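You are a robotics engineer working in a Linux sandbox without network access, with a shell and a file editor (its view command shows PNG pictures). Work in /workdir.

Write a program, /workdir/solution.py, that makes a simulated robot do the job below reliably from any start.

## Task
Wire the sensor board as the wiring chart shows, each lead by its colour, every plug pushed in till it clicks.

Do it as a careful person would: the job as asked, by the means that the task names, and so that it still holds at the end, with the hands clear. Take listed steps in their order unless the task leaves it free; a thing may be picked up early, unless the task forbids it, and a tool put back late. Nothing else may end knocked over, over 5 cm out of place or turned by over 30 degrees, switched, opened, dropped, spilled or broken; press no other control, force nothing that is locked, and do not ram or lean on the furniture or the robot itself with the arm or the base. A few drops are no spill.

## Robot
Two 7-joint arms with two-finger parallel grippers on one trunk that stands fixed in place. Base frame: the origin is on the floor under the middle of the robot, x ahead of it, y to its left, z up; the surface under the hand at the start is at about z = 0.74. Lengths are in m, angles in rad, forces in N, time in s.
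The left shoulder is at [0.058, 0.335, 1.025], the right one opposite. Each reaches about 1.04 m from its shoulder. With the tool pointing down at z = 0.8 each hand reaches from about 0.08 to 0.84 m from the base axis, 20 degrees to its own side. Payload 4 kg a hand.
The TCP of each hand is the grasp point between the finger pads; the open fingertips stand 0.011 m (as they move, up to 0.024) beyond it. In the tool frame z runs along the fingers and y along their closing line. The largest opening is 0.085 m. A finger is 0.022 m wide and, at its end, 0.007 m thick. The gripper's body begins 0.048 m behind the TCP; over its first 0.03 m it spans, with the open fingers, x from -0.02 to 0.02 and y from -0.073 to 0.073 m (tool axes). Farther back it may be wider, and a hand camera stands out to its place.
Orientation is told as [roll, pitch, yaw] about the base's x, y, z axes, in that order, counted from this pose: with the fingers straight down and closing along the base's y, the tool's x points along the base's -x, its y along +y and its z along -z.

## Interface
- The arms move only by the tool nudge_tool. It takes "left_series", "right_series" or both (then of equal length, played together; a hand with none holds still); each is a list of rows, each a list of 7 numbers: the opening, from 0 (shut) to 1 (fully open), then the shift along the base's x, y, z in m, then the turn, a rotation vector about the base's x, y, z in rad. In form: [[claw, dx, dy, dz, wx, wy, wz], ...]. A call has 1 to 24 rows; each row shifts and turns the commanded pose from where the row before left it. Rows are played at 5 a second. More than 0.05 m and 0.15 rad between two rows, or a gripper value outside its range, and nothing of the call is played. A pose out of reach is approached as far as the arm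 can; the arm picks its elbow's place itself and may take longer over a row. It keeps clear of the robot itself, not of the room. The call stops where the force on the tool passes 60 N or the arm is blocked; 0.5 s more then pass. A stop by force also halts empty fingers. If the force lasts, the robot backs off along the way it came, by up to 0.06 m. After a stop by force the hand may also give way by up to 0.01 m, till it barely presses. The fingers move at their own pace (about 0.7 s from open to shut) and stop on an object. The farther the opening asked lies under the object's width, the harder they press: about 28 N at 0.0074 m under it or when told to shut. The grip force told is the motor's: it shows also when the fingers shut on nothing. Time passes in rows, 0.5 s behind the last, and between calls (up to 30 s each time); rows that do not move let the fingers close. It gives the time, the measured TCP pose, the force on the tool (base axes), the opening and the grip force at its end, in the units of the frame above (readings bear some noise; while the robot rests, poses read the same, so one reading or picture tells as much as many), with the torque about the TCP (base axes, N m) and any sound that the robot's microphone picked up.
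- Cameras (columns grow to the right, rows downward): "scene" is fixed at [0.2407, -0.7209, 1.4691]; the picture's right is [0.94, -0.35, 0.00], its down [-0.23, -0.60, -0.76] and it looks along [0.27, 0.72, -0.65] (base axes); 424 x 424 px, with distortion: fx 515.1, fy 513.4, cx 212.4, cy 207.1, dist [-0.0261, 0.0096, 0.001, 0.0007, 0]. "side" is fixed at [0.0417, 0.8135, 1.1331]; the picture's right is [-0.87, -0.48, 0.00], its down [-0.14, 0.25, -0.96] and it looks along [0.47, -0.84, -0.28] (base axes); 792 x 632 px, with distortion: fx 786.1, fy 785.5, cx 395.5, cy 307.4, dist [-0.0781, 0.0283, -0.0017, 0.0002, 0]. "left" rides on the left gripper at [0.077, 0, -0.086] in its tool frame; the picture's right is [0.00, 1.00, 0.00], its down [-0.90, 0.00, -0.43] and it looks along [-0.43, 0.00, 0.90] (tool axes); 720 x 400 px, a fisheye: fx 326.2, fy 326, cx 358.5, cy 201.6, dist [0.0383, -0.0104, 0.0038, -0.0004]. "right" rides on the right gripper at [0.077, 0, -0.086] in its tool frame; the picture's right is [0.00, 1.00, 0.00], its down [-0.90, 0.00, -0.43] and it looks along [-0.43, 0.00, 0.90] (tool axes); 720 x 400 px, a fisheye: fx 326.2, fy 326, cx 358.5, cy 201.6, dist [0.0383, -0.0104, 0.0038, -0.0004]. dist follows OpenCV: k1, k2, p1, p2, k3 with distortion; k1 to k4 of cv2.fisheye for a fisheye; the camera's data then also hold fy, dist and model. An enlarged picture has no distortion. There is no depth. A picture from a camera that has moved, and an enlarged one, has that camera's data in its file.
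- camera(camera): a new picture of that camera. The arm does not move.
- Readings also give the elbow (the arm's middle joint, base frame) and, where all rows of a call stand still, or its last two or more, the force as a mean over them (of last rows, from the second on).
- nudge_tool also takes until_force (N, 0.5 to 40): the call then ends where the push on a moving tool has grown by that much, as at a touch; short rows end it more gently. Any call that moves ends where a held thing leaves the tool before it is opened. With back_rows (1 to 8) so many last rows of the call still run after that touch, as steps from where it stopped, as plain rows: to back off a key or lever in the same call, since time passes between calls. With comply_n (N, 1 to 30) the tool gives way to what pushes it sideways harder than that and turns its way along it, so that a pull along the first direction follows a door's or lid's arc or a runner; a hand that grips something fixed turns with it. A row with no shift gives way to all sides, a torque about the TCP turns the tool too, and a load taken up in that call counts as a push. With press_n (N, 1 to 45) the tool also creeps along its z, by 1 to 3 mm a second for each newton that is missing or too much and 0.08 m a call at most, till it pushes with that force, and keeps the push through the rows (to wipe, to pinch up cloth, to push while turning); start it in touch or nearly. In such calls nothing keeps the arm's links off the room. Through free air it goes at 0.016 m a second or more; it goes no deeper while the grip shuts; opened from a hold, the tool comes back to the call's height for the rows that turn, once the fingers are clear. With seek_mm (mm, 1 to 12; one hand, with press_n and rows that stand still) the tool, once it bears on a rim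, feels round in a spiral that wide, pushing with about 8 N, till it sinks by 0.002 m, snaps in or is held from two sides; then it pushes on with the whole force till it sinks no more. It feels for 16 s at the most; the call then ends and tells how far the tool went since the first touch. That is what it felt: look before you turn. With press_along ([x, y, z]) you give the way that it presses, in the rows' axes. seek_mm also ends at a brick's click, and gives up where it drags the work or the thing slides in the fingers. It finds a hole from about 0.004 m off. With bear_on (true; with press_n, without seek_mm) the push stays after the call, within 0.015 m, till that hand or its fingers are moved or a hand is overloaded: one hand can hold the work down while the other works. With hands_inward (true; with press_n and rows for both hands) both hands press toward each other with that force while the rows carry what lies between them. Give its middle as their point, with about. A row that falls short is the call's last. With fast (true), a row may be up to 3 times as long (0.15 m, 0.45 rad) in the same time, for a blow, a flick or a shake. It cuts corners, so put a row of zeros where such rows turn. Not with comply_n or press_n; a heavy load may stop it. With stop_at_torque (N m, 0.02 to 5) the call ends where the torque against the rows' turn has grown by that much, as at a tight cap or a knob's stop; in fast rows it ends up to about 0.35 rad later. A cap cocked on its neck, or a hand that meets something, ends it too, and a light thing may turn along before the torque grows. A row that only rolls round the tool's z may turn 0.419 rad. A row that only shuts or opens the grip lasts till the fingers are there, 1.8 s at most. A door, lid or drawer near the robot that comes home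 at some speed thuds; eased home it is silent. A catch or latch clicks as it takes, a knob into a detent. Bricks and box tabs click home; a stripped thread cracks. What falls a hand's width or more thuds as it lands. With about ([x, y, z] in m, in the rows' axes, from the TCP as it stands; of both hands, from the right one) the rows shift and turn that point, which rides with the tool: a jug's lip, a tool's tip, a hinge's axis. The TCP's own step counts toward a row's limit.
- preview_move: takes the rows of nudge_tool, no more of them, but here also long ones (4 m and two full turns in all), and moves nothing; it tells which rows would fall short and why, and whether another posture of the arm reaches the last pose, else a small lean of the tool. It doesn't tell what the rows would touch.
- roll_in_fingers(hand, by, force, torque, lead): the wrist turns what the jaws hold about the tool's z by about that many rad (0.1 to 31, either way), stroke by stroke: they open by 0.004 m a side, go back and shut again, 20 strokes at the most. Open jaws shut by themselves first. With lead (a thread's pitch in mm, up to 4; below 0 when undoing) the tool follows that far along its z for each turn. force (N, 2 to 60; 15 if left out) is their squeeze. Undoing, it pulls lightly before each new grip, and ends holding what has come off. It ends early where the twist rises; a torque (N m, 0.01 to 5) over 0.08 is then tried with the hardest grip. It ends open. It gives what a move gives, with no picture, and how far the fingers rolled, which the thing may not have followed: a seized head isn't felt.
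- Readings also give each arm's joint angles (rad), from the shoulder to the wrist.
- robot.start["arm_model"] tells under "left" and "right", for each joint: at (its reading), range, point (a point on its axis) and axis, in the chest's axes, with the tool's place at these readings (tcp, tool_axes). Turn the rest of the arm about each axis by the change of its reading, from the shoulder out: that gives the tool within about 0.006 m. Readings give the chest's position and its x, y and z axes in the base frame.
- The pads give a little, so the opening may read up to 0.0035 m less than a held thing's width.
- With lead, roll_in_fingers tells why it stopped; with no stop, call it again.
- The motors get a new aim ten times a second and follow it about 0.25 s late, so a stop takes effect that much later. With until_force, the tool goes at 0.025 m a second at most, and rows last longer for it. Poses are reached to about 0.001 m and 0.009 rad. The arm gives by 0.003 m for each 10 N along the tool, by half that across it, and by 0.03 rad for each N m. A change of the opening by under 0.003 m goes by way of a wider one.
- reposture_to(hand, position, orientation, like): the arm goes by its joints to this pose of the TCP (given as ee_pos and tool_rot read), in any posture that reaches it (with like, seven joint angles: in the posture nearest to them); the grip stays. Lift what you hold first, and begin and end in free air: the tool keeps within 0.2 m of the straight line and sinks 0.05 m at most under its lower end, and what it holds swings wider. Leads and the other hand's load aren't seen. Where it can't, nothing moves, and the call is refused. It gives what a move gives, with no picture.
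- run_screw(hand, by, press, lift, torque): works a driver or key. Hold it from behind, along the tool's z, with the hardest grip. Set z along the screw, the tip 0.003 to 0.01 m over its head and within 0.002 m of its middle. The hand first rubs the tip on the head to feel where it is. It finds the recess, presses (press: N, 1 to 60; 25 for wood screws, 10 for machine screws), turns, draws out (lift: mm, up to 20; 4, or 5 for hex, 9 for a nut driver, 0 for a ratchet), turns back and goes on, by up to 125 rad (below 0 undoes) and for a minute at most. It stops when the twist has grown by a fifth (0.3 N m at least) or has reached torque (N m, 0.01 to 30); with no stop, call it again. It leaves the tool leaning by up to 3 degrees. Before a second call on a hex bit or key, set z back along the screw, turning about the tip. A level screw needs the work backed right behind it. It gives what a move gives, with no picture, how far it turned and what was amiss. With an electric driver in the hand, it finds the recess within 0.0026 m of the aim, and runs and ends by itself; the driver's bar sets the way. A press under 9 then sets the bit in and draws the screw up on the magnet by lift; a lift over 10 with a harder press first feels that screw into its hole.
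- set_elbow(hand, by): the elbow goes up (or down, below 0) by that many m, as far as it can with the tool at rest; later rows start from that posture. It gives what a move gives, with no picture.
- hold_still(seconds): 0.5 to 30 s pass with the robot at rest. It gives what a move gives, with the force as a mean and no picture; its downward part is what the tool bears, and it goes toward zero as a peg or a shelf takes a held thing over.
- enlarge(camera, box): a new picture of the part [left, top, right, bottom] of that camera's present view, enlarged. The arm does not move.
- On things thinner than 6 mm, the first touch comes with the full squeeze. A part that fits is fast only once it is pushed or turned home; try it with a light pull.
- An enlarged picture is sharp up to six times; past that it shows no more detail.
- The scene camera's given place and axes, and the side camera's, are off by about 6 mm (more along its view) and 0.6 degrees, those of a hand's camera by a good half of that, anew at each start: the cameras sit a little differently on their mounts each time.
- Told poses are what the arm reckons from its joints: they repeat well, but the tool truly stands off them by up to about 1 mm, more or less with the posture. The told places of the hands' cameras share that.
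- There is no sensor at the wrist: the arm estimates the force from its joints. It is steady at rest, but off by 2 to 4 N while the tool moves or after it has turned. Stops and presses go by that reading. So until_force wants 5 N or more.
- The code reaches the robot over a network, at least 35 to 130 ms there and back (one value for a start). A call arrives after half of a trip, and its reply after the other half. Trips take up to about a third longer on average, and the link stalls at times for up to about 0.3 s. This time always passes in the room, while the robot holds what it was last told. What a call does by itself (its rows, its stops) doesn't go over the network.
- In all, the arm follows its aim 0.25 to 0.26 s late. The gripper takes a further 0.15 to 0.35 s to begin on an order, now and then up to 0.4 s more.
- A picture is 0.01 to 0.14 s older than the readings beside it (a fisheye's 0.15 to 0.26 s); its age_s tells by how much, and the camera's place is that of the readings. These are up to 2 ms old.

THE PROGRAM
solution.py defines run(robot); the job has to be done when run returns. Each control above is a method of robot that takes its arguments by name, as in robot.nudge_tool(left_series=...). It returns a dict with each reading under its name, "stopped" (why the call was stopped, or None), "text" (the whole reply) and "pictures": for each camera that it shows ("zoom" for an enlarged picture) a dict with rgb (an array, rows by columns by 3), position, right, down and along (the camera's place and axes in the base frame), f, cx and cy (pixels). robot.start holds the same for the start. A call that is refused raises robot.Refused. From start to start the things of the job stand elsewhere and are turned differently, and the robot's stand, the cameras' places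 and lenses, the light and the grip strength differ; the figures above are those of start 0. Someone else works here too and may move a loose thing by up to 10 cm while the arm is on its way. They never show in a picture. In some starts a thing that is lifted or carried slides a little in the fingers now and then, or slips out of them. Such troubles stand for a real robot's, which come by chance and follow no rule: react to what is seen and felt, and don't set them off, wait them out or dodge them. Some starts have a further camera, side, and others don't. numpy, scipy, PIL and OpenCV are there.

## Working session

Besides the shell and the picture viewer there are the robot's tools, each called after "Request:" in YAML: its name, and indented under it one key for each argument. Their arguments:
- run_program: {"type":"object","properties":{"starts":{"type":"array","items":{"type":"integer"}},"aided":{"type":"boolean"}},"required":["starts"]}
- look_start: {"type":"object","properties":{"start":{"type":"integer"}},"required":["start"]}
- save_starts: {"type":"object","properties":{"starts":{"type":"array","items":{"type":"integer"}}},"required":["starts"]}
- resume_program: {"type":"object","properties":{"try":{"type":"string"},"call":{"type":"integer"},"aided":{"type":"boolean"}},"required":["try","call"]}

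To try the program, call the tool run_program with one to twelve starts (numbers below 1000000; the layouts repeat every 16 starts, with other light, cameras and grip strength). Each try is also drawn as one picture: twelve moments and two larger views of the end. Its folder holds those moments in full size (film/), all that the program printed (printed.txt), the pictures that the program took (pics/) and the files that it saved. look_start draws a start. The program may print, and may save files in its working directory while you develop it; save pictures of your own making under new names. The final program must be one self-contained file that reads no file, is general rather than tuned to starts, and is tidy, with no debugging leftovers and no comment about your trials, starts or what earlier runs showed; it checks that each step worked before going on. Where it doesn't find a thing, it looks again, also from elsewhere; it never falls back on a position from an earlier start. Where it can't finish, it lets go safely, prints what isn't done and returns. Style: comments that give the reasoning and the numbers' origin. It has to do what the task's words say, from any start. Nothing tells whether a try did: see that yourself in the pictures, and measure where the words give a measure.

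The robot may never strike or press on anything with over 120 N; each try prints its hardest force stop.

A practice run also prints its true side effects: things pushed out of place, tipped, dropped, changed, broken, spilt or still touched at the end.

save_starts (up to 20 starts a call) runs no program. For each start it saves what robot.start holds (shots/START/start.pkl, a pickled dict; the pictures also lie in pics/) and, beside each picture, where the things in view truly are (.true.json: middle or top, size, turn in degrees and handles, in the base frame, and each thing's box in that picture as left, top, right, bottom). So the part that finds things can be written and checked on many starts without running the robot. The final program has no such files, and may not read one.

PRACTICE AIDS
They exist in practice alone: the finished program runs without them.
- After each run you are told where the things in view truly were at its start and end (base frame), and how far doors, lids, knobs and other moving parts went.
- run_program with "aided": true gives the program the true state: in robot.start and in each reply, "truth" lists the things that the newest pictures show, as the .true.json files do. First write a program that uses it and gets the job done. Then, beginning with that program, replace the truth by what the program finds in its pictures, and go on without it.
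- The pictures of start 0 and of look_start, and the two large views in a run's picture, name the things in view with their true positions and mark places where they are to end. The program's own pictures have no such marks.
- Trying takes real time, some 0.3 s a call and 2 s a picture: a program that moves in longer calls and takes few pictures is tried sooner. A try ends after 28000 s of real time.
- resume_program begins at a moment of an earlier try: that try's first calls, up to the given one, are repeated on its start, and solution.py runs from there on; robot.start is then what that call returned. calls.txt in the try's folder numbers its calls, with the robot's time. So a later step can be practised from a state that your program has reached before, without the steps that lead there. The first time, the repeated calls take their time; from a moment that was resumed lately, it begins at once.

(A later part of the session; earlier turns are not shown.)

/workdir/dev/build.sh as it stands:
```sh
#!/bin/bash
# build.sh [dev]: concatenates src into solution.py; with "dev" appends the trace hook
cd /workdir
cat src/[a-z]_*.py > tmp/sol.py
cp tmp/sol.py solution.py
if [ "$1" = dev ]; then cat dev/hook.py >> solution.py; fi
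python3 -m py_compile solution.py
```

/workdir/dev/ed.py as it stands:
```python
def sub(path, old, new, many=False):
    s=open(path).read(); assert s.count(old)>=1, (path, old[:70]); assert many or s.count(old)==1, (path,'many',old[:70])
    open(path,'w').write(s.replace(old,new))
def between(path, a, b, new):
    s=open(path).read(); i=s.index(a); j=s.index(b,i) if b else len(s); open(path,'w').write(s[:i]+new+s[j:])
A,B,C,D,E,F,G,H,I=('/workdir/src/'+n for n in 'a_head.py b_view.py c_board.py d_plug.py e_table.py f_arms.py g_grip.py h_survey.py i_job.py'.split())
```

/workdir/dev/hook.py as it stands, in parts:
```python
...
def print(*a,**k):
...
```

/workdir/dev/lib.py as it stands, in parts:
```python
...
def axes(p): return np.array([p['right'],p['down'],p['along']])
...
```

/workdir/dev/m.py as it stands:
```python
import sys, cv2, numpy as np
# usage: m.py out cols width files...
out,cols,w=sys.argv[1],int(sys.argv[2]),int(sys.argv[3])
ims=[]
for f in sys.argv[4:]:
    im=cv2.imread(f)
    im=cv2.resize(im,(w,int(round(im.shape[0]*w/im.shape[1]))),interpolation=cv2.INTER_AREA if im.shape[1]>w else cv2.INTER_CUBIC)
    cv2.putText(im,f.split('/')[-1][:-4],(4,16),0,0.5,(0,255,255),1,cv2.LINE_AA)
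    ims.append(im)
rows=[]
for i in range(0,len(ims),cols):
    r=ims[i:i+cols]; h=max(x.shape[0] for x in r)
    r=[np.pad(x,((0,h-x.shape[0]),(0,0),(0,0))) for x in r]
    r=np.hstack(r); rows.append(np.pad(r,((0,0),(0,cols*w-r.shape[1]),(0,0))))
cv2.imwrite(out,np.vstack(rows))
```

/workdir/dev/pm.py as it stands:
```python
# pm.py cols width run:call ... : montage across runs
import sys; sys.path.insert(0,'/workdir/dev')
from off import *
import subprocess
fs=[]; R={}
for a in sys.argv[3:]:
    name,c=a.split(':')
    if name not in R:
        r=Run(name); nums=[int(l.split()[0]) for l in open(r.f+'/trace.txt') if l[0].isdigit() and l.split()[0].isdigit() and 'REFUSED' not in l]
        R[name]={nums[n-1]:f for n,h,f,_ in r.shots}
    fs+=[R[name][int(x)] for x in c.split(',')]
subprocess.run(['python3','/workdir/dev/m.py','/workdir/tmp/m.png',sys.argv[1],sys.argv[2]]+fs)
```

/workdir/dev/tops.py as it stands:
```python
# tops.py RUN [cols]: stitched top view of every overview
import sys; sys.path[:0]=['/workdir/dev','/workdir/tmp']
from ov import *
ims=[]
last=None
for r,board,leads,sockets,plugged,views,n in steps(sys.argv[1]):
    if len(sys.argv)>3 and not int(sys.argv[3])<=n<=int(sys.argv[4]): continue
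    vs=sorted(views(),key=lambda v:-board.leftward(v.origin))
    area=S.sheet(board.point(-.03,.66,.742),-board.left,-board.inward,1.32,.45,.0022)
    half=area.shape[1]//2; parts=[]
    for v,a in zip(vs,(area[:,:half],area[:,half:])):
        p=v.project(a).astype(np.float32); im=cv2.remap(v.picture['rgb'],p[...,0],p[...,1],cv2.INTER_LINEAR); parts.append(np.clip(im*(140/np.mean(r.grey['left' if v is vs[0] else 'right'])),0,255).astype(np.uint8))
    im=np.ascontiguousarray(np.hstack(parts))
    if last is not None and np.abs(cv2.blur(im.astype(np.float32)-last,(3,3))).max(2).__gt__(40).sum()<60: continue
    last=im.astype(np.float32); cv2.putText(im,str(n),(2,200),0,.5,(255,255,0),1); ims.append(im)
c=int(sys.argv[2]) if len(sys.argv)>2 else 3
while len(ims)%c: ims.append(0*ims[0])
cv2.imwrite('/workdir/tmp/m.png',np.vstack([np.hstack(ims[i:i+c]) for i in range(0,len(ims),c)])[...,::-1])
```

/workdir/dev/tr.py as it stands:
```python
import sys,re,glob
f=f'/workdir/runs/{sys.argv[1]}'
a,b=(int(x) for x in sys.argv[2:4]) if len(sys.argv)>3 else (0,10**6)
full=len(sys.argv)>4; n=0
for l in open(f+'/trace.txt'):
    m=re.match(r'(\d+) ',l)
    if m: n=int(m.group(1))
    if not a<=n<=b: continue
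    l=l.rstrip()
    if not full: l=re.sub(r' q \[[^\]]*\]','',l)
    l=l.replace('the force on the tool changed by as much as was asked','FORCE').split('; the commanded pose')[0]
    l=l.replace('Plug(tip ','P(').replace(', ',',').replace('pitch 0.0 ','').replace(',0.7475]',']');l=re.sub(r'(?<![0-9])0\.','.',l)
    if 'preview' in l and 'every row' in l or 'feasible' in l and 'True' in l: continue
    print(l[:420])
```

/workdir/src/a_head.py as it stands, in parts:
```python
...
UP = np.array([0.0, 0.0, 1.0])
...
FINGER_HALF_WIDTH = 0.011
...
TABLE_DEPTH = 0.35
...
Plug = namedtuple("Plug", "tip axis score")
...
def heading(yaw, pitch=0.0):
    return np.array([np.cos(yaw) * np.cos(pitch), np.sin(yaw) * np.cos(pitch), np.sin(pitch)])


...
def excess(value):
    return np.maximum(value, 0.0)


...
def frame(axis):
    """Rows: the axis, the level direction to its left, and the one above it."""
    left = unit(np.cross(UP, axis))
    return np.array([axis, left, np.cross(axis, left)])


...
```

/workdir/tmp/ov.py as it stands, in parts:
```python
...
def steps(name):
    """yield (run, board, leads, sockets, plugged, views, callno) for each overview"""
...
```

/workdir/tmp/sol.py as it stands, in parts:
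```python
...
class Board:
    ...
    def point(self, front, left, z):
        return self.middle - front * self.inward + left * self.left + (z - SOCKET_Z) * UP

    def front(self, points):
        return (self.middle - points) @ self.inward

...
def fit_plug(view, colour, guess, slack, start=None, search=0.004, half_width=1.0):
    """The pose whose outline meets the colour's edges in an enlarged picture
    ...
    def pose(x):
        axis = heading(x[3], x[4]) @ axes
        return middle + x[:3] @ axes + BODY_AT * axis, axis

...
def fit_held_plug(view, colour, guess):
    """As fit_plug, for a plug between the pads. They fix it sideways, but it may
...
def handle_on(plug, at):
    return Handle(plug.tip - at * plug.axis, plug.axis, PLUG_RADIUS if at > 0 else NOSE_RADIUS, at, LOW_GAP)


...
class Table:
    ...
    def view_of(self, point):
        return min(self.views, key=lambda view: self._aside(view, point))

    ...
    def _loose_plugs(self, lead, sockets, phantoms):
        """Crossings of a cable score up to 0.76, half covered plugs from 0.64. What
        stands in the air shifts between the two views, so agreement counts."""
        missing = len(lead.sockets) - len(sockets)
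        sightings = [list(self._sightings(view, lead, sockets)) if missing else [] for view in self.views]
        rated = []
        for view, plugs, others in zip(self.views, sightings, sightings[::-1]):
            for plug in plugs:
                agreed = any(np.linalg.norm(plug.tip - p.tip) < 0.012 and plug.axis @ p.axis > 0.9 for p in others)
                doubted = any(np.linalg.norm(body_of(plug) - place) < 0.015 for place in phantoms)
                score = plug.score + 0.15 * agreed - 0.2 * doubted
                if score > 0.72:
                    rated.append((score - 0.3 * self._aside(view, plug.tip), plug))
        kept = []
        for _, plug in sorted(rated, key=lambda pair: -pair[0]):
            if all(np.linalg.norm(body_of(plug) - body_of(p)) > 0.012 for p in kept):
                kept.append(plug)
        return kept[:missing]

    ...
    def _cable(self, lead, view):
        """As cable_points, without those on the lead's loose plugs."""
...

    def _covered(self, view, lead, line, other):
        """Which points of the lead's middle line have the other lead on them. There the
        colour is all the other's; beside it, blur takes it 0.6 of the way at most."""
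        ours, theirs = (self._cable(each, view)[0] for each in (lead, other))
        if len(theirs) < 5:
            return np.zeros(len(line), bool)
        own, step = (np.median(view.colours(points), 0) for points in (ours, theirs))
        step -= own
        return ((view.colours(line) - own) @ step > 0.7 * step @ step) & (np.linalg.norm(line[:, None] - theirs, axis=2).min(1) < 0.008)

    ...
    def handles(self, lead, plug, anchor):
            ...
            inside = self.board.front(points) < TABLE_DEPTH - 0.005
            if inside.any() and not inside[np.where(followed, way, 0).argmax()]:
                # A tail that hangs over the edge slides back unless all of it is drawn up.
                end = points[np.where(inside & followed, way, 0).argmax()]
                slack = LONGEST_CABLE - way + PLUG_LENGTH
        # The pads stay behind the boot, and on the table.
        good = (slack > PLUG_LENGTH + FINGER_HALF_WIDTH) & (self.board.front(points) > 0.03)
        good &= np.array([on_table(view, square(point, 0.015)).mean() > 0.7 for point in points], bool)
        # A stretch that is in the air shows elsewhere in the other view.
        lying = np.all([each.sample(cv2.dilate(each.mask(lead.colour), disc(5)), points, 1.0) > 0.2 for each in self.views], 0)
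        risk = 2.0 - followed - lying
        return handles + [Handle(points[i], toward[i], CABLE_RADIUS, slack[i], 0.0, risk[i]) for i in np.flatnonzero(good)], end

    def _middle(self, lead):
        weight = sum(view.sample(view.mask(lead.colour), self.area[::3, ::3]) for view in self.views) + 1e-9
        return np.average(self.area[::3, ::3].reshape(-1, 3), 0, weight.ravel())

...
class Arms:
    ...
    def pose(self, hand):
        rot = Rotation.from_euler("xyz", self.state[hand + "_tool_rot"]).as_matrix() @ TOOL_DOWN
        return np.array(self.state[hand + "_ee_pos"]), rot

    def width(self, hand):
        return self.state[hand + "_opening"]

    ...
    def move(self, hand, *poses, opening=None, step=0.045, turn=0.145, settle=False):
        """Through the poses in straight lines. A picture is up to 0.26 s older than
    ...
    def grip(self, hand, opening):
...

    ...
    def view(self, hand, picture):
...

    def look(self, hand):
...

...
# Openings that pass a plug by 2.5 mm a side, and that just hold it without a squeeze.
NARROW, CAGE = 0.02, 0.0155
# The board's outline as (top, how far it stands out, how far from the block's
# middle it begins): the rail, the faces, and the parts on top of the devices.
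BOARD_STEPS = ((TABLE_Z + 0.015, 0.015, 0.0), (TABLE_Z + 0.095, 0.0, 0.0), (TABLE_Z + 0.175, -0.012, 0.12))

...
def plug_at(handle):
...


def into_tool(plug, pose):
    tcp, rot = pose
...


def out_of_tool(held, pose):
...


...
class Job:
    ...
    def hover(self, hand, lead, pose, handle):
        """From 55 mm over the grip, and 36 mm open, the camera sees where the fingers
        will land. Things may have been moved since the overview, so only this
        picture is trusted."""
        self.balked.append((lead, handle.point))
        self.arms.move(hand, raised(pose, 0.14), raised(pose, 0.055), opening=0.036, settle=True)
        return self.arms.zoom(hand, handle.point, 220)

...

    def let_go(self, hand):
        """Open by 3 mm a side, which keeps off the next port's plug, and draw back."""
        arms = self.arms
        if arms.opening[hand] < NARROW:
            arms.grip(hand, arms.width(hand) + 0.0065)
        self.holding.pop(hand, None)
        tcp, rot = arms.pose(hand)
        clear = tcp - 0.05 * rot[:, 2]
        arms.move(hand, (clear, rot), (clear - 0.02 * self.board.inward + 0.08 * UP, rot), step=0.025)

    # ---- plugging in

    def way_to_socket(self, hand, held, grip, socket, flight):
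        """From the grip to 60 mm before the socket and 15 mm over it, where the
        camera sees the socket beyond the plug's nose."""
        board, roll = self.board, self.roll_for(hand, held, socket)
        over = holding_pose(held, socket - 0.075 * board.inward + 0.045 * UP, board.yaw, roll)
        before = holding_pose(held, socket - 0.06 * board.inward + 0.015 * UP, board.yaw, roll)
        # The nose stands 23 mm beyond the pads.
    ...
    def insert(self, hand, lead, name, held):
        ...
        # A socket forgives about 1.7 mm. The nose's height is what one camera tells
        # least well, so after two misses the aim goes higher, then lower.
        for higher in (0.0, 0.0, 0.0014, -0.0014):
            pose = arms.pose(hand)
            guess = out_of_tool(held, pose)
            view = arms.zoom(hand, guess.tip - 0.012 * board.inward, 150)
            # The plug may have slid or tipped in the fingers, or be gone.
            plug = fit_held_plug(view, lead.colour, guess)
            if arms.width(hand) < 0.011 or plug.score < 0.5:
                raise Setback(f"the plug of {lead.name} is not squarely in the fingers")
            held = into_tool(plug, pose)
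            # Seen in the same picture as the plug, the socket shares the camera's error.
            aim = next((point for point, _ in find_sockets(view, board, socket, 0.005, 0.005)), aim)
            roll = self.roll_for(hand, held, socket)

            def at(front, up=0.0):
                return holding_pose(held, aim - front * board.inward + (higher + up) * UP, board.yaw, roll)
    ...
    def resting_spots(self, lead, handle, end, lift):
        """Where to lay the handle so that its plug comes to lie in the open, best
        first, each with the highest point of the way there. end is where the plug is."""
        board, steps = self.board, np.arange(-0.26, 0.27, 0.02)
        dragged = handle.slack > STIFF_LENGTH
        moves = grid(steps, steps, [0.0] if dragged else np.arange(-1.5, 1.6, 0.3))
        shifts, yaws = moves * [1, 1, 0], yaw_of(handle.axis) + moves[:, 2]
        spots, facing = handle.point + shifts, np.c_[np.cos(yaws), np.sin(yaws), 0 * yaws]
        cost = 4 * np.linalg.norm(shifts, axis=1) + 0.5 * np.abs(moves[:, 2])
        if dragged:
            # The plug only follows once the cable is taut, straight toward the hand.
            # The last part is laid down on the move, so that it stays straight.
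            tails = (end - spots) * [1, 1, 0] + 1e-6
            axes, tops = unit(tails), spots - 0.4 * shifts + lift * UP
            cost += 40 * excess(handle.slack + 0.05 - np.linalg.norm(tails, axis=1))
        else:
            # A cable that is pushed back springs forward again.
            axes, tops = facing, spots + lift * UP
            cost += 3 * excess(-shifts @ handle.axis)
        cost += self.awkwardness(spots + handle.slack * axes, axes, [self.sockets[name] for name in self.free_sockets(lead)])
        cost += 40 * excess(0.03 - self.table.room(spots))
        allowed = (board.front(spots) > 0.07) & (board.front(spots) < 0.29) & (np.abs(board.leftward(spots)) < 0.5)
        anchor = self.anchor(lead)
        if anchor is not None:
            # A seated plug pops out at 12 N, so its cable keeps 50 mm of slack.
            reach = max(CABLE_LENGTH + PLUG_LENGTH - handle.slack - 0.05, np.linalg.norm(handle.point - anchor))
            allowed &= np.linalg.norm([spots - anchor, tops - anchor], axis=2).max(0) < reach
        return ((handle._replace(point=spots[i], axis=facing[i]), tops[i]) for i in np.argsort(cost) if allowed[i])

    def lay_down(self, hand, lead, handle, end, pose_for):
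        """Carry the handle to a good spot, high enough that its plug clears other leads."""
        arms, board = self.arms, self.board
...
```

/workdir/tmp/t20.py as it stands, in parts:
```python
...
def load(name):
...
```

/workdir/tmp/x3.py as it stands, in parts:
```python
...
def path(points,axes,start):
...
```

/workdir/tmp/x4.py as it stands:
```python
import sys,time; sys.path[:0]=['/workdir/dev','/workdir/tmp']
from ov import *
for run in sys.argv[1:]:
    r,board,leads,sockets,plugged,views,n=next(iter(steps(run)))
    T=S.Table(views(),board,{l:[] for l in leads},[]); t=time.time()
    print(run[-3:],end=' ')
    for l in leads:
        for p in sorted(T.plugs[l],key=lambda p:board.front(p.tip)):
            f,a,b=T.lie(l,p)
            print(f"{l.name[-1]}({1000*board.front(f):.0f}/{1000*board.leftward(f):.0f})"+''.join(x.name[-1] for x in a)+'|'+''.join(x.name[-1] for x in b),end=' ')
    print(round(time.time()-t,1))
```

View /workdir/tmp/m.png

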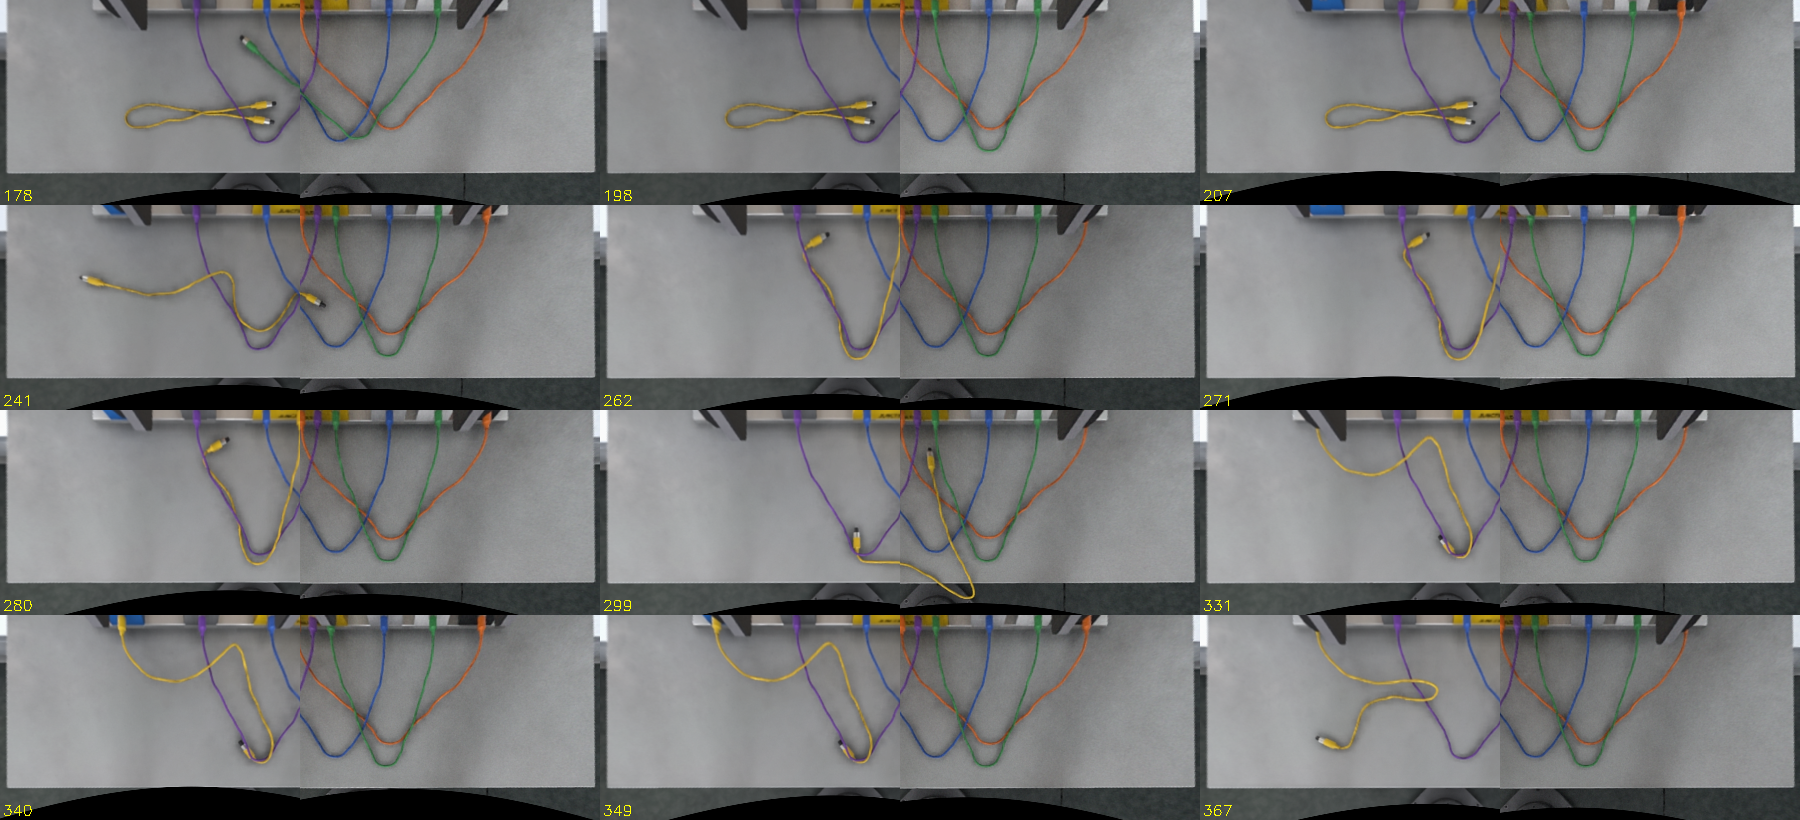

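```bash
cd /workdir && python dev/tr.py 021_start100 245 270 | grep -A2 'enlarge' | grep -v '^--' | cut -c1-150; python dev/tr.py 021_start105 287 312 | grep -A2 'enlarge'| grep -v '^--' | cut -c1-150;  python dev/tr.py 021_start103 370 389 | grep -A2 'enlarge'| grep -v '^--' | cut -c1-150
```

```text
245 enlarge r
   > fit_lying_plug  = P([.3393,-.1084] yaw 109 sc 1.00)
   > clutter 3 HHH
254 enlarge r
   > fit_held_plug  = P([.5557,.2697,.8038] yaw 1 pitch .5 sc .92)
   > sockets [(3.0,-2.4,.89)]
258 enlarge r
   > fit_held_plug  = P([.5553,.2721,.8038] yaw -1 pitch .1 sc .88)
   > sockets [(2.9,-1.9,.88)]
262 enlarge r
   > fit_held_plug  = P([.5544,.2719,.8056] yaw -1 pitch .8 sc .77)
   > sockets [(3.2,-2.4,.83)]
266 enlarge r
   > fit_held_plug  = P([.5536,.2732,.8045] yaw 0 pitch -1.5 sc .85)
   > sockets [(3.0,-2.4,.8)]
290 enlarge l
   > fit_lying_plug  = P([.4487,.4248] yaw 85 sc 1.00)
   > clutter 2 ooo
296 enlarge l
   > fit_held_plug  = P([.5454,.374,.8066] yaw 0 pitch 2.1 sc .65)
   > sockets [(.4,-.7,.93)]
300 enlarge l
   > fit_held_plug  = P([.5501,.3755,.8043] yaw -0 pitch -4.1 sc .84)
   > sockets [(.1,-.6,.93)]
304 enlarge l
   > fit_held_plug  = P([.5502,.3741,.8056] yaw -0 pitch -1.6 sc .96)
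   > sockets [(.5,-.5,.93)]
308 enlarge l
   > fit_held_plug  = P([.5503,.3748,.807] yaw -0 pitch .3 sc 1.00)
   > sockets [(.1,-.5,.95)]
379 enlarge l
   > fit_lying_plug  = P([.3106,.0822] yaw -174 sc 1.00)
   > clutter 6 ooo
388 enlarge l
   > fit_held_plug  = P([.5465,.0003,.8094] yaw -0 pitch 10.2 sc .57)
   > sockets [(.4,.7,.92)]
```

```bash
cd /workdir && python dev/pm.py 4 480 021_start110:220,225,230 021_start103:388 021_start100:254,266 021_start105:296,308; python dev/tr.py 021_start105 296 312 | grep nudge | cut -c1-150;  python dev/tr.py 021_start100 254 269 | grep nudge | cut -c1-150
```

```text
297 nudge l t658 [.5725,.3746,.8077] [.0,-.15,.0] F [-.8,-.4,-2.0] op .0147
298 nudge l t660 [.5825,.3746,.8071] [.01,-.14,.0] F [-.2,.2,-.9] op .0145 stopped in row 7 (left hand): FORCE
299 nudge l t662 [.5171,.3753,.8251] [-.0,-.16,.0] F [.8,.6,-.6] op .0145
301 nudge l t665 [.5709,.3741,.8071] [.0,-.23,.0] F [.0,.0,.4] op .0145
302 nudge l t667 [.5812,.3747,.8064] [.0,-.21,.0] F [1.4,-.1,-1.8] op .0145 stopped in row 7 (left hand): FORCE
303 nudge l t669 [.5159,.3739,.8246] [-.01,-.25,.0] F [1.2,-.8,-1.3] op .0145
305 nudge l t671 [.5708,.3748,.8083] [.0,-.28,.0] F [.5,-.8,-.5] op .0145
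306 nudge l t673 [.5814,.3748,.807] [.0,-.26,.0] F [2.9,-.2,-2.7] op .0145 stopped in row 8 (left hand): FORCE
307 nudge l t676 [.5145,.3748,.8261] [.0,-.29,-.0] F [-.2,-1.4,-.8] op .0145
309 nudge l t678 [.5696,.374,.8074] [.0,-.29,-.0] F [.1,-.8,.6] op .0145
310 nudge l t680 [.5811,.3748,.8066] [.0,-.27,.0] F [2.5,1.1,-3.2] op .0145 stopped in row 8 (left hand): FORCE
311 nudge l t682 [.514,.3744,.8233] [-.0,-.3,.0] F [1.2,-.7,-.1] op .0145
312 nudge l t683 [.4902,.3746,.8237] [-.0,-.3,.0] F [.9,1.2,-1.8] op .0145
255 nudge r t567 [.5709,.2635,.8076] [.41,-.17,-.1] F [-1.4,1.7,2.8] op .0148
256 nudge r t569 [.572,.2672,.804] [.4,-.14,-.08] F [-1.4,-.4,.3] op .0148 stopped in row 7 (right hand): FORCE
257 nudge r t571 [.5162,.264,.8233] [.41,-.17,-.1] F [1.0,.6,-1.0] op .0148
259 nudge r t573 [.5709,.2637,.8073] [.41,-.16,-.09] F [-.9,-.2,.9] op .0148
260 nudge r t575 [.5795,.2648,.8059] [.4,-.15,-.08] F [1.8,-.4,-4.4] op .0148 stopped in row 8 (right hand): FORCE
261 nudge r t577 [.5157,.2635,.8241] [.41,-.18,-.1] F [1.9,.8,-.5] op .0148
263 nudge r t580 [.5711,.2647,.8084] [.41,-.17,-.09] F [1.2,.5,-1.2] op .0148
264 nudge r t582 [.5803,.2638,.8072] [.4,-.16,-.09] F [2.4,-1.2,1.2] op .0144 stopped in row 7 (right hand): FORCE
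265 nudge r t584 [.5153,.2645,.8244] [.41,-.18,-.09] F [-1.2,.5,2.7] op .0148
267 nudge r t586 [.5711,.2647,.805] [.42,-.21,-.11] F [.4,-.1,1.0] op .0144
268 nudge r t588 [.5776,.2645,.8057] [.41,-.2,-.11] F [-1.7,-1.2,-.7] op .0144 stopped in row 7 (right hand): FORCE
269 nudge r t590 [.5156,.2652,.8194] [.41,-.22,-.11] F [-.1,.0,-.4] op .0144
```

View /workdir/tmp/m.png

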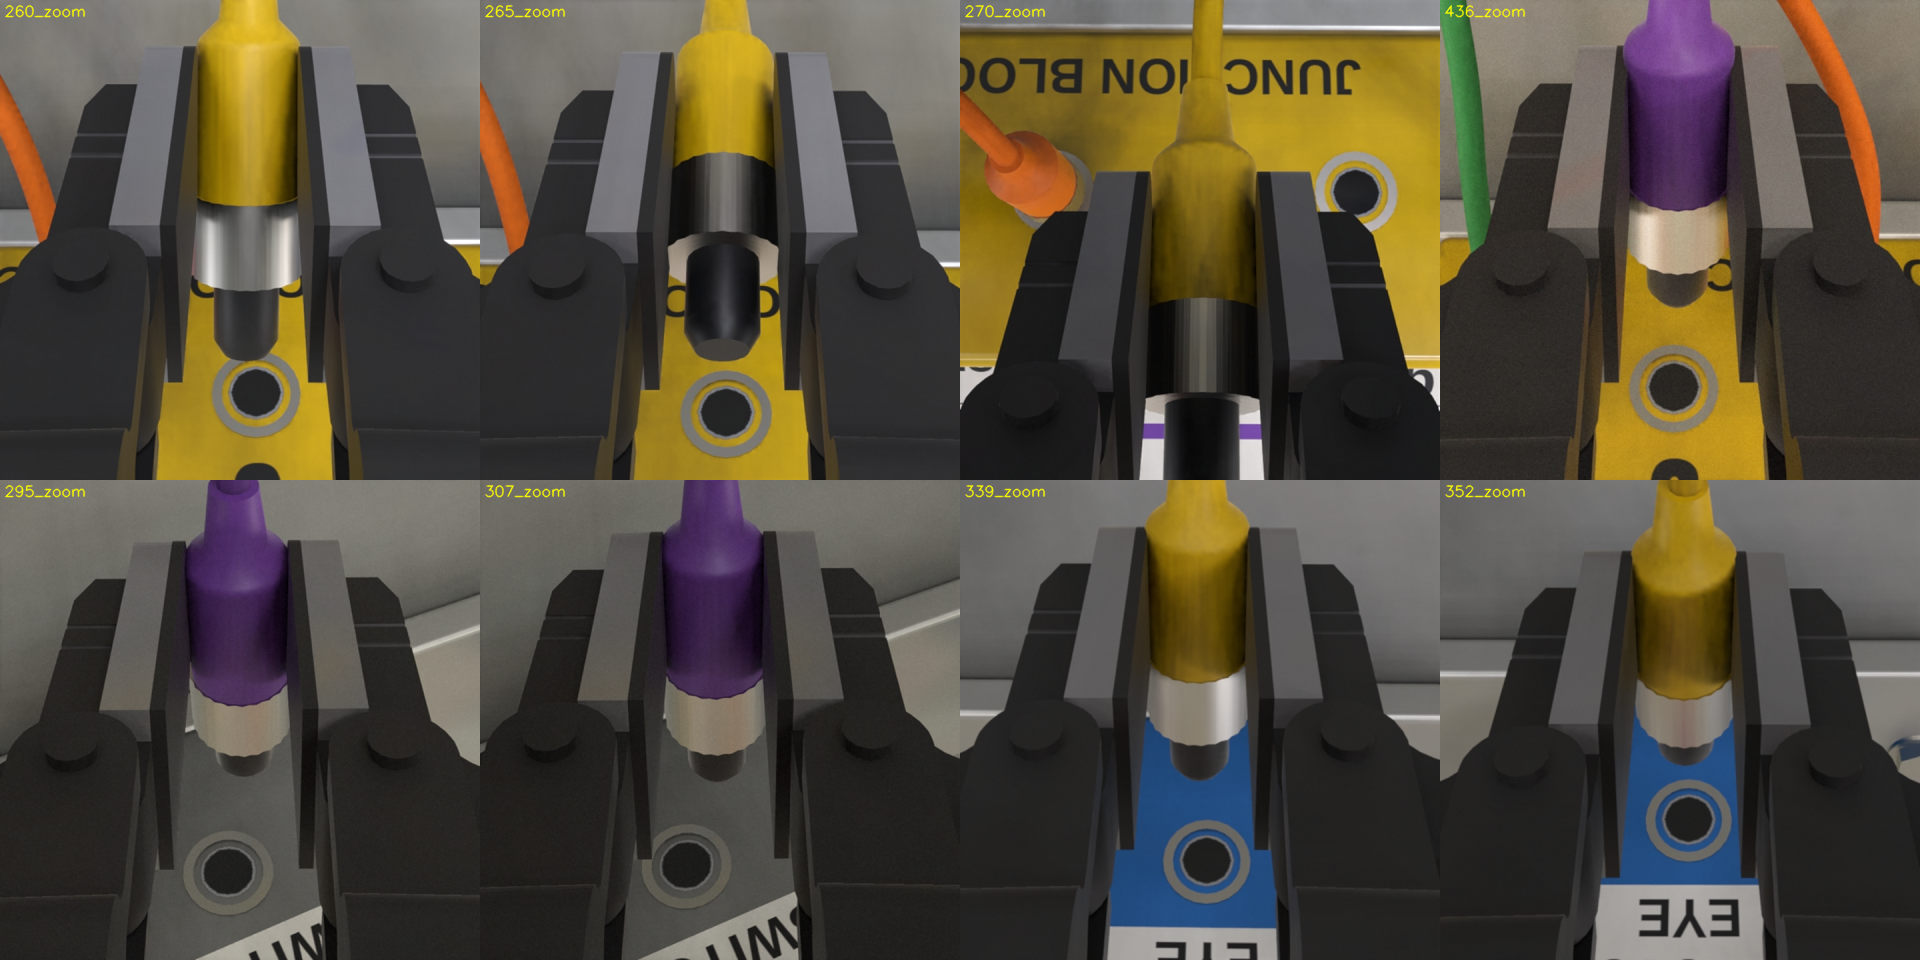

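```bash
cd /workdir && python - <<'EOF'
import pickle
for run,a,b in (('021_start105',296,311),('021_start100',254,269)):
    L=pickle.load(open(f'runs/{run}/log.pkl','rb'))
    T=[l for l in open(f'runs/{run}/trace.txt') if l[:1].isdigit() and 'REFUSED' not in l]
    for l,(name,kw,rep) in zip(T,L[1:]):
        n=int(l.split()[0])
        if a<=n<=b and 'until_force' in kw:
            k=[x for x in kw if 'series' in x][0]
            print(n,len(kw[k]),[round(x,4) for x in kw[k][0][:4]],rep['stopped'],'|',rep.get(k.split('_')[0]+'_finger_force'), rep[k.split('_')[0]+'_ft_torque'])
print(rep['text'][:10])
EOF
grep -A6 '^33[0-9] enlarge' runs/021_start105/trace.txt | tail -8 | cut -c1-200; python dev/tr.py 021_start105 276 296 | grep -v 'extr\|camera\|preview' | cut -c1-170
```

```text
298 9 [0.0, 0.0037, 0.0, 0.0001] stopped in row 7 (left hand): the force on the tool changed by as much as was asked; the commanded pose now lies on the row's line, as far along as the tool got | 28.3 [-0.1, 0.02, 0.06]
302 9 [0.0, 0.0037, 0.0, 0.0001] stopped in row 7 (left hand): the force on the tool changed by as much as was asked; the commanded pose now lies on the row's line, as far along as the tool got | 27.5 [0.18, 0.34, 0.05]
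306 9 [0.0, 0.0036, -0.0, 0.0001] stopped in row 8 (left hand): the force on the tool changed by as much as was asked; the commanded pose now lies on the row's line, as far along as the tool got | 27.5 [0.02, 0.2, -0.01]
310 9 [0.0, 0.0037, 0.0001, -0.0] stopped in row 8 (left hand): the force on the tool changed by as much as was asked; the commanded pose now lies on the row's line, as far along as the tool got | 28.1 [-0.1, -0.01, 0.06]
256 9 [0.0, 0.0037, -0.0, 0.0] stopped in row 7 (right hand): the force on the tool changed by as much as was asked; the commanded pose now lies on the row's line, as far along as the tool got | 38.5 [0.0, -0.05, -0.01]
260 9 [0.0, 0.0037, -0.0, 0.0] stopped in row 8 (right hand): the force on the tool changed by as much as was asked; the commanded pose now lies on the row's line, as far along as the tool got | 38.9 [0.13, 0.25, 0.16]
264 9 [0.0, 0.0037, -0.0001, -0.0] stopped in row 7 (right hand): the force on the tool changed by as much as was asked; the commanded pose now lies on the row's line, as far along as the tool got | 38.9 [0.12, 0.03, 0.21]
268 9 [0.0, 0.0036, -0.0001, 0.0] stopped in row 7 (right hand): the force on the tool changed by as much as was asked; the commanded pose now lies on the row's line, as far along as the tool got | 38.8 [0.13, 0.0, -0.08]
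time: 847.
332 enlarge l
   > fit_held_plug  = Plug(tip [0.5493, 0.3746, 0.8037] yaw 0 pitch -1.8 sc 0.89)
   > sockets [(0.1, -0.5, 0.94)]
333 nudge l t724 [0.5685, 0.3752, 0.8084] [-0.0, -0.22, -0.0] F [0.5, 0.0, -0.4] op 0.0147 q [-0.6, 0.8, -0.9, 1.8, -2.1, -0.7, -0.8]
334 nudge l t726 [0.5839, 0.3749, 0.8084] [0.0, -0.22, -0.0] F [-3.6, 0.6, 0.8] op 0.0145 q [-0.6, 0.9, -0.9, 1.8, -2.1, -0.7, -0.7] heard: snap stopped in row 9 (left hand): the force on the tool cha
PRINT lead 3: clicked into the device for port 3.
335 nudge l t728 [0.5847, 0.3744, 0.8083] [0.0, -0.22, -0.0] F [-0.4, -0.7, 1.1] op 0.0216 q [-0.6, 0.9, -0.8, 1.8, -2.1, -0.7, -0.7]
   > table 3: 262/139/-162 | 5: 239/17/72 205/-8/78
## plug_in [left,lead 3,P([.3172,.1293] yaw -162 sc .73),the device for port 3,None]
277 nudge r t620 [.3204,-.5592,1.0999] [-.0,.0,.0] F [-1.9,-1.9,-1.0] op .0851
279 nudge l t625 [.3523,.1416,.8214] [.0,-.19,-2.83] F [-.5,.5,-3.1] op .0361
280 nudge l t626 [.3525,.1417,.8216] [.0,-.19,-2.83] F [-1.3,.7,-2.4] op .0361
281 enlarge l
   > fit_lying_plug  = None
PRINT Setback: no plug of lead 3 is plainly there.
## recover []
282 nudge l t628 [.3409,.1446,.951] [.0,-.19,-2.83] F [-1.3,2.4,-2.3] op .0361
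283 nudge l t634 [.4089,.2407,1.0644] [.0,-.0,-.0] F [.1,.2,.1] op .0851
285 nudge r t637 [.4062,-.2414,1.0637] [.0,-.0,-.0] F [-2.6,-1.0,.7] op .0851
   > table 3: 165/392/84 | 5: 239/15/72 205/-9/78
## plug_in [left,lead 3,P([.4489,.4248] yaw 84 sc .82),the device for port 3,None]
287 nudge r t642 [.3205,-.5588,1.0995] [-.0,-.0,-.0] F [-.2,1.7,-.6] op .0851
289 nudge l t645 [.445,.3873,.8203] [.0,-.19,1.47] F [1.6,.2,-.7] op .0361
290 enlarge l
   > fit_lying_plug  = P([.4487,.4248] yaw 85 sc 1.00)
   > clutter 2 ooo
291 nudge l t647 [.445,.3874,.8204] [-.0,-.19,1.47] F [1.1,.7,-.2] op .0221
292 nudge l t648 [.4443,.3878,.7884] [.0,-.18,1.48] F [.9,.7,.5] op .0221
293 nudge l t650 [.4455,.3871,.766] [.0,-.18,1.48] F [.2,.4,-.3] op .0221
## squeeze [left,lead 3,H([.446,.391] yaw 85 s .034)]
294 nudge l t651 [.4463,.3874,.7665] [.0,-.18,1.48] F [-.2,.0,-.7] op .0147
295 nudge l t656 [.5117,.3739,.8243] [-.01,-.19,.0] F [-.7,.2,-1.0] op .0147
296 enlarge l
   > fit_held_plug  = P([.5454,.374,.8066] yaw 0 pitch 2.1 sc .65)
   > sockets [(.4,-.7,.93)]
```

```bash
cd /workdir && cat > tmp/h1.py <<'EOF'
"""collect the first held-plug picture of each insertion with its guess and outcome"""
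import sys; sys.path[:0]=['/workdir/dev','/workdir/tmp']
from ov import *
def cases(name):
    r,board,leads,sockets,plugged,views,n=next(iter(steps(name)))
    L=open(r.f+'/trace.txt').read().split('\n')
    nums=[int(l.split()[0]) for l in L if l[:1].isdigit() and l.split()[0].isdigit() and 'REFUSED' not in l]
    rep={k:r.log[i+1][2] for i,k in enumerate(nums)}
    cur=None; last=None
    for i,l in enumerate(L):
        m=re.match(r'(\d+) (nudge|enlarge)',l)
        if m: last=int(m[1])
        if l.startswith('## plug_in'): cur=dict(hand=l.split('[')[1].split(',')[0],lead=[x for x in leads if x.name in l[:30]][0],pics=[],run=name,r=r,board=board)
        elif l.startswith('## shift'): cur=None
        elif cur is None: continue
        elif 'fit_lying_plug' in l and 'Plug' in l:
            m=re.search(r'tip (\[.*?\]) yaw (\S+) pitch (\S+)',l); cur['lying']=S.Plug(np.array(eval(m[1])),S.heading(*np.radians([float(m[2]),float(m[3])])),1)
        elif l.startswith('## squeeze'):
            m=re.search(r'H\((\[.*?\]) yaw (\S+) s ([\d.]+)',l); h=S.handle_on(cur['lying'],float(m[3])); p=np.array(eval(m[1]))
            if np.linalg.norm(p-h.point[:2])>.003: h=h._replace(point=np.r_[p,h.point[2]])
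            st=rep[last+1]; pose=np.array(st[cur['hand']+'_ee_pos']),rpy(st[cur['hand']+'_tool_rot'])
            cur['held']=S.into_tool(S.plug_at(h),pose)
        elif 'fit_held_plug' in l: cur['pics'].append(last)
        elif l.startswith('PRINT') and cur['pics']:
            cur['ok']='clicked' in l; yield cur; cur=None
def first(c,k=0):
    r=c['r']; i=r.idx[c['pics'][k]]; return r.view(i),S.out_of_tool(c['held'],r.pose(i))
def rel(p,g):
    a=S.frame(g.axis); d=a@(p.tip-g.tip)*1000; return f'({d[0]:5.1f} {d[2]:5.1f} p{np.degrees(np.arcsin(a[2]@p.axis)):5.1f} s{p.score:.2f})'
if __name__=='__main__':
    for name in sys.argv[1:]:
        for c in cases(name):
            v,g=first(c); t=S.fit_held_plug(v,c['lead'].colour,g)
            lo=S.fit_plug(v,c['lead'].colour,t,(0.006,0.0005,0.004,0.02,0.3),None,0.0025,0.0058)
            print(name[-3:],c['pics'][0],c['lead'].name[-1],len(c['pics']),'ok' if c['ok'] else 'NO',rel(t,g),rel(lo,g))
EOF
(python tmp/h1.py 021_start10{0,1,3,4} 020_start10{0,1,2,3,4,5} > tmp/h1a.txt &  python tmp/h1.py 021_start10{5,6,7} 021_start110 020_start10{6,7,8,9} 020_start11{0,1} > tmp/h1b.txt; wait); cat tmp/h1a.txt tmp/h1b.txt > tmp/h1.txt; wc -l tmp/h1.txt; grep -v ' 1 ok' tmp/h1.txt; echo; grep ' 1 ok' tmp/h1.txt | awk '{print}' | sort -t s -k2 | head -24
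```

```text
208 tmp/h1.txt
100 254 5 4 NO (  0.8   0.2 p  0.2 s0.92) (  0.8   0.2 p  0.1 s0.92)
103 388 5 1 NO ( -3.8   6.1 p  9.9 s0.56) ( -3.9   7.9 p 13.7 s0.55)
104 71 6 2 ok ( -0.2  -1.2 p -2.6 s0.89) ( -4.2  -0.7 p -7.7 s1.00)
104 74 6 2 ok ( -0.4  -2.8 p -5.4 s0.84) ( -4.0  -2.0 p -9.3 s0.93)
104 377 1 4 NO ( -0.1   0.9 p -0.3 s0.96) ( -1.9   1.3 p -2.5 s1.00)
105 122 6 2 ok ( -1.3  -2.4 p -4.2 s0.80) ( -2.6  -2.0 p -5.5 s0.88)
105 296 3 4 NO ( -3.8   1.1 p  1.7 s0.75) ( -2.7   2.6 p  6.8 s0.62)
110 34 4 4 ok (  2.2   1.8 p  2.3 s1.00) (  2.0   2.0 p  2.3 s1.00)
110 220 3 3 NO ( -2.4   1.8 p  3.1 s0.54) ( -7.2  19.1 p 40.0 s0.52)
106 107 1 1 NO ( -6.0   1.9 p  3.0 s0.51) ( -5.7   2.8 p  5.4 s0.49)
107 152 6 2 ok ( -1.8   0.2 p  0.9 s0.60) ( -1.8   0.2 p  1.0 s0.58)
108 134 3 2 ok ( -1.3   3.2 p  1.6 s0.96) ( -3.0   3.7 p -0.3 s1.00)
108 274 5 4 NO (  5.9   1.4 p  3.6 s0.76) ( -8.7  27.8 p 61.3 s0.87)
110 140 1 1 NO ( -3.6   9.9 p  8.4 s1.00) ( -5.0  10.2 p  6.3 s1.00)
111 172 1 1 NO ( -7.5  -1.0 p  0.7 s1.00) ( -6.4  -1.1 p  1.7 s1.00)

103 72 6 1 ok ( -1.1  -0.6 p -0.5 s0.60) ( -0.8  -0.5 p  0.1 s0.62)
103 111 1 1 ok ( -4.5  -1.9 p -1.8 s0.61) ( -4.0  -2.0 p -1.2 s0.61)
107 111 3 1 ok ( -1.7   0.0 p  0.2 s0.63) ( -1.6   0.1 p  0.4 s0.63)
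101 170 5 1 ok ( -1.5   0.1 p  0.3 s0.65) ( -1.4   0.2 p  0.8 s0.65)
110 378 3 1 ok (  0.5   0.3 p  0.3 s0.66) (  1.0   0.6 p  1.5 s0.67)
107 72 1 1 ok ( -2.1   0.5 p  1.0 s0.66) ( -2.1   0.4 p  1.0 s0.62)
101 88 1 1 ok ( -3.0   0.5 p  0.9 s0.69) ( -3.1   0.7 p  1.1 s0.71)
100 334 3 1 ok ( -0.3   2.7 p  3.7 s0.70) ( -0.4   3.6 p  5.4 s0.68)
107 111 3 1 ok ( -1.4   0.6 p  1.0 s0.70) ( -1.2   0.9 p  2.0 s0.70)
110 240 3 1 ok ( -1.6  -1.1 p -1.1 s0.70) ( -1.2  -1.2 p -0.6 s0.70)
103 205 3 1 ok ( -1.7   0.6 p  1.0 s0.70) ( -1.8   0.9 p  1.5 s0.63)
103 57 1 1 ok ( -2.6  -0.5 p -0.4 s0.70) ( -2.5  -0.6 p -0.4 s0.70)
103 91 6 1 ok (  0.3  -0.3 p -1.2 s0.70) ( -3.8  -0.5 p -7.8 s0.87)
107 129 3 1 ok ( -0.6   1.1 p  1.6 s0.75) ( -0.5   1.6 p  2.6 s0.70)
100 90 6 1 ok ( -0.2  -1.8 p -3.4 s0.75) ( -5.4  -1.6 p-11.5 s0.89)
110 170 6 1 ok (  0.2  -2.0 p -0.2 s0.76) (  0.1  -1.9 p  0.1 s0.68)
105 351 5 1 ok ( -1.7  -1.0 p -1.4 s0.76) ( -5.6  -1.8 p -9.4 s0.95)
104 51 4 1 ok ( -1.1  -0.3 p -0.3 s0.77) ( -0.9  -0.1 p  0.4 s0.74)
106 169 6 1 ok ( -0.7  -1.2 p -2.4 s0.77) ( -4.1  -1.0 p -7.2 s0.86)
101 219 6 1 ok ( -0.4  -0.7 p -1.4 s0.77) ( -5.5  -1.0 p-10.1 s0.95)
109 114 6 1 ok (  0.9  -1.6 p -3.7 s0.78) ( -1.5  -1.3 p -6.6 s0.86)
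101 74 1 1 ok ( -1.6   0.5 p  0.8 s0.78) ( -1.8   1.0 p  1.4 s0.71)
103 147 6 1 ok ( -1.3  -2.2 p -2.8 s0.78) ( -2.4  -2.8 p -5.6 s0.84)
111 295 3 1 ok ( -0.3   2.6 p  2.4 s0.79) ( -0.6   3.7 p  4.2 s0.72)
```

```bash
cd /workdir && cat > tmp/e3.py <<'EOF'
import sys; sys.path.insert(0,'/workdir/dev')
from ed import *
# 1 edge guard
sub(I,'''            allowed &= np.linalg.norm([spots - anchor, tops - anchor], axis=2).max(0) < reach
''','''            allowed &= np.linalg.norm([spots - anchor, tops - anchor], axis=2).max(0) < reach
        elif end is not None:
            # A wholly loose lead slides along as it lies, and would fall once its fold hangs over the edge.
            cost += 100 * excess(-shifts @ board.inward - excess(TABLE_DEPTH - 0.03 - self.table.outermost(lead)))
''')
sub(E,'''    def _covered(self''','''    def outermost(self, lead):
        """How far before the board the cable reaches."""
        return self.board.front(self._cable(lead, self.view_of(self._middle(lead)))[0]).max(initial=0.0)

    def _covered(self''')
# 2 no tight bends
sub(E,'''        # A stretch that is in the air''','''        # In the fold the fingers would come down on the cable.
        good &= ~np.any((np.linalg.norm(points[:, None] - points, axis=2) < FINGER_HALF_WIDTH) & (np.abs(axes @ axes.T) < 0.85), 1)
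        # A stretch that is in the air''')
# 3 wider release
between(I,'    def let_go','    # ---- plugging in','''    def let_go(self, hand):
        """Open by 3 mm a side, which keeps off the next port's plug, and draw back. A
        bent cable stays wedged in so narrow a gap, so it gets as much room as a plug."""
        arms = self.arms
        if arms.opening[hand] < NARROW:
            arms.grip(hand, max(arms.width(hand) + 0.0065, NARROW))
        self.holding.pop(hand, None)
        tcp, rot = arms.pose(hand)
        clear = tcp - 0.04 * rot[:, 2]
        arms.move(hand, (clear, rot), step=0.025)
        arms.move(hand, (clear - 0.02 * self.board.inward + 0.09 * UP, rot), opening=HOVER_OPENING, step=0.025)

''')
sub(I,'opening=0.036, settle=True','opening=HOVER_OPENING, settle=True')
sub(I,'''From 55 mm over the grip, and 36 mm open, the camera sees where the fingers
        will land. Things may have been moved since the overview, so only this
        picture is trusted.''','''From 55 mm over the grip the camera sees where the fingers will land.
        Things may have been moved since the overview, so only this picture is trusted.''')
sub(G,'''NARROW, CAGE = 0.02, 0.0155
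''','''NARROW, CAGE = 0.02, 0.0155
# So wide open, the fingers do not hide the place that they will take.
HOVER_OPENING = 0.036
''')
# 4 sighting bar
sub(E,'if score > 0.72:','if score > 0.66:')
sub(E,'''        """Crossings of a cable score up to 0.76, half covered plugs from 0.64. What
        stands in the air shifts between the two views, so agreement counts."""''','''        """Crossings of a cable score up to 0.76, half covered plugs from 0.64; a wrong
        one only costs a close look. What stands in the air shifts between the two
        views, so agreement counts."""''')
# 5 tipped plug
sub(I,'if arms.width(hand) < 0.011 or plug.score < 0.5:','if arms.width(hand) < 0.011 or plug.score < 0.58 or abs(plug.axis[2]) > 0.3:')
EOF
python tmp/e3.py && dev/build.sh dev && python tmp/x4.py 021_start104 && python dev/tops.py 021_start103 3 0 420
```

```text
104 1(224/379)63| 1(217/383)63| 3(84/395)1|1 3(84/395)1|1 4(36/-395)| 4(40/-396)| 5(372/-392)| 5(366/-394)| 6(104/421)|3 6(100/418)|3 1.3
```

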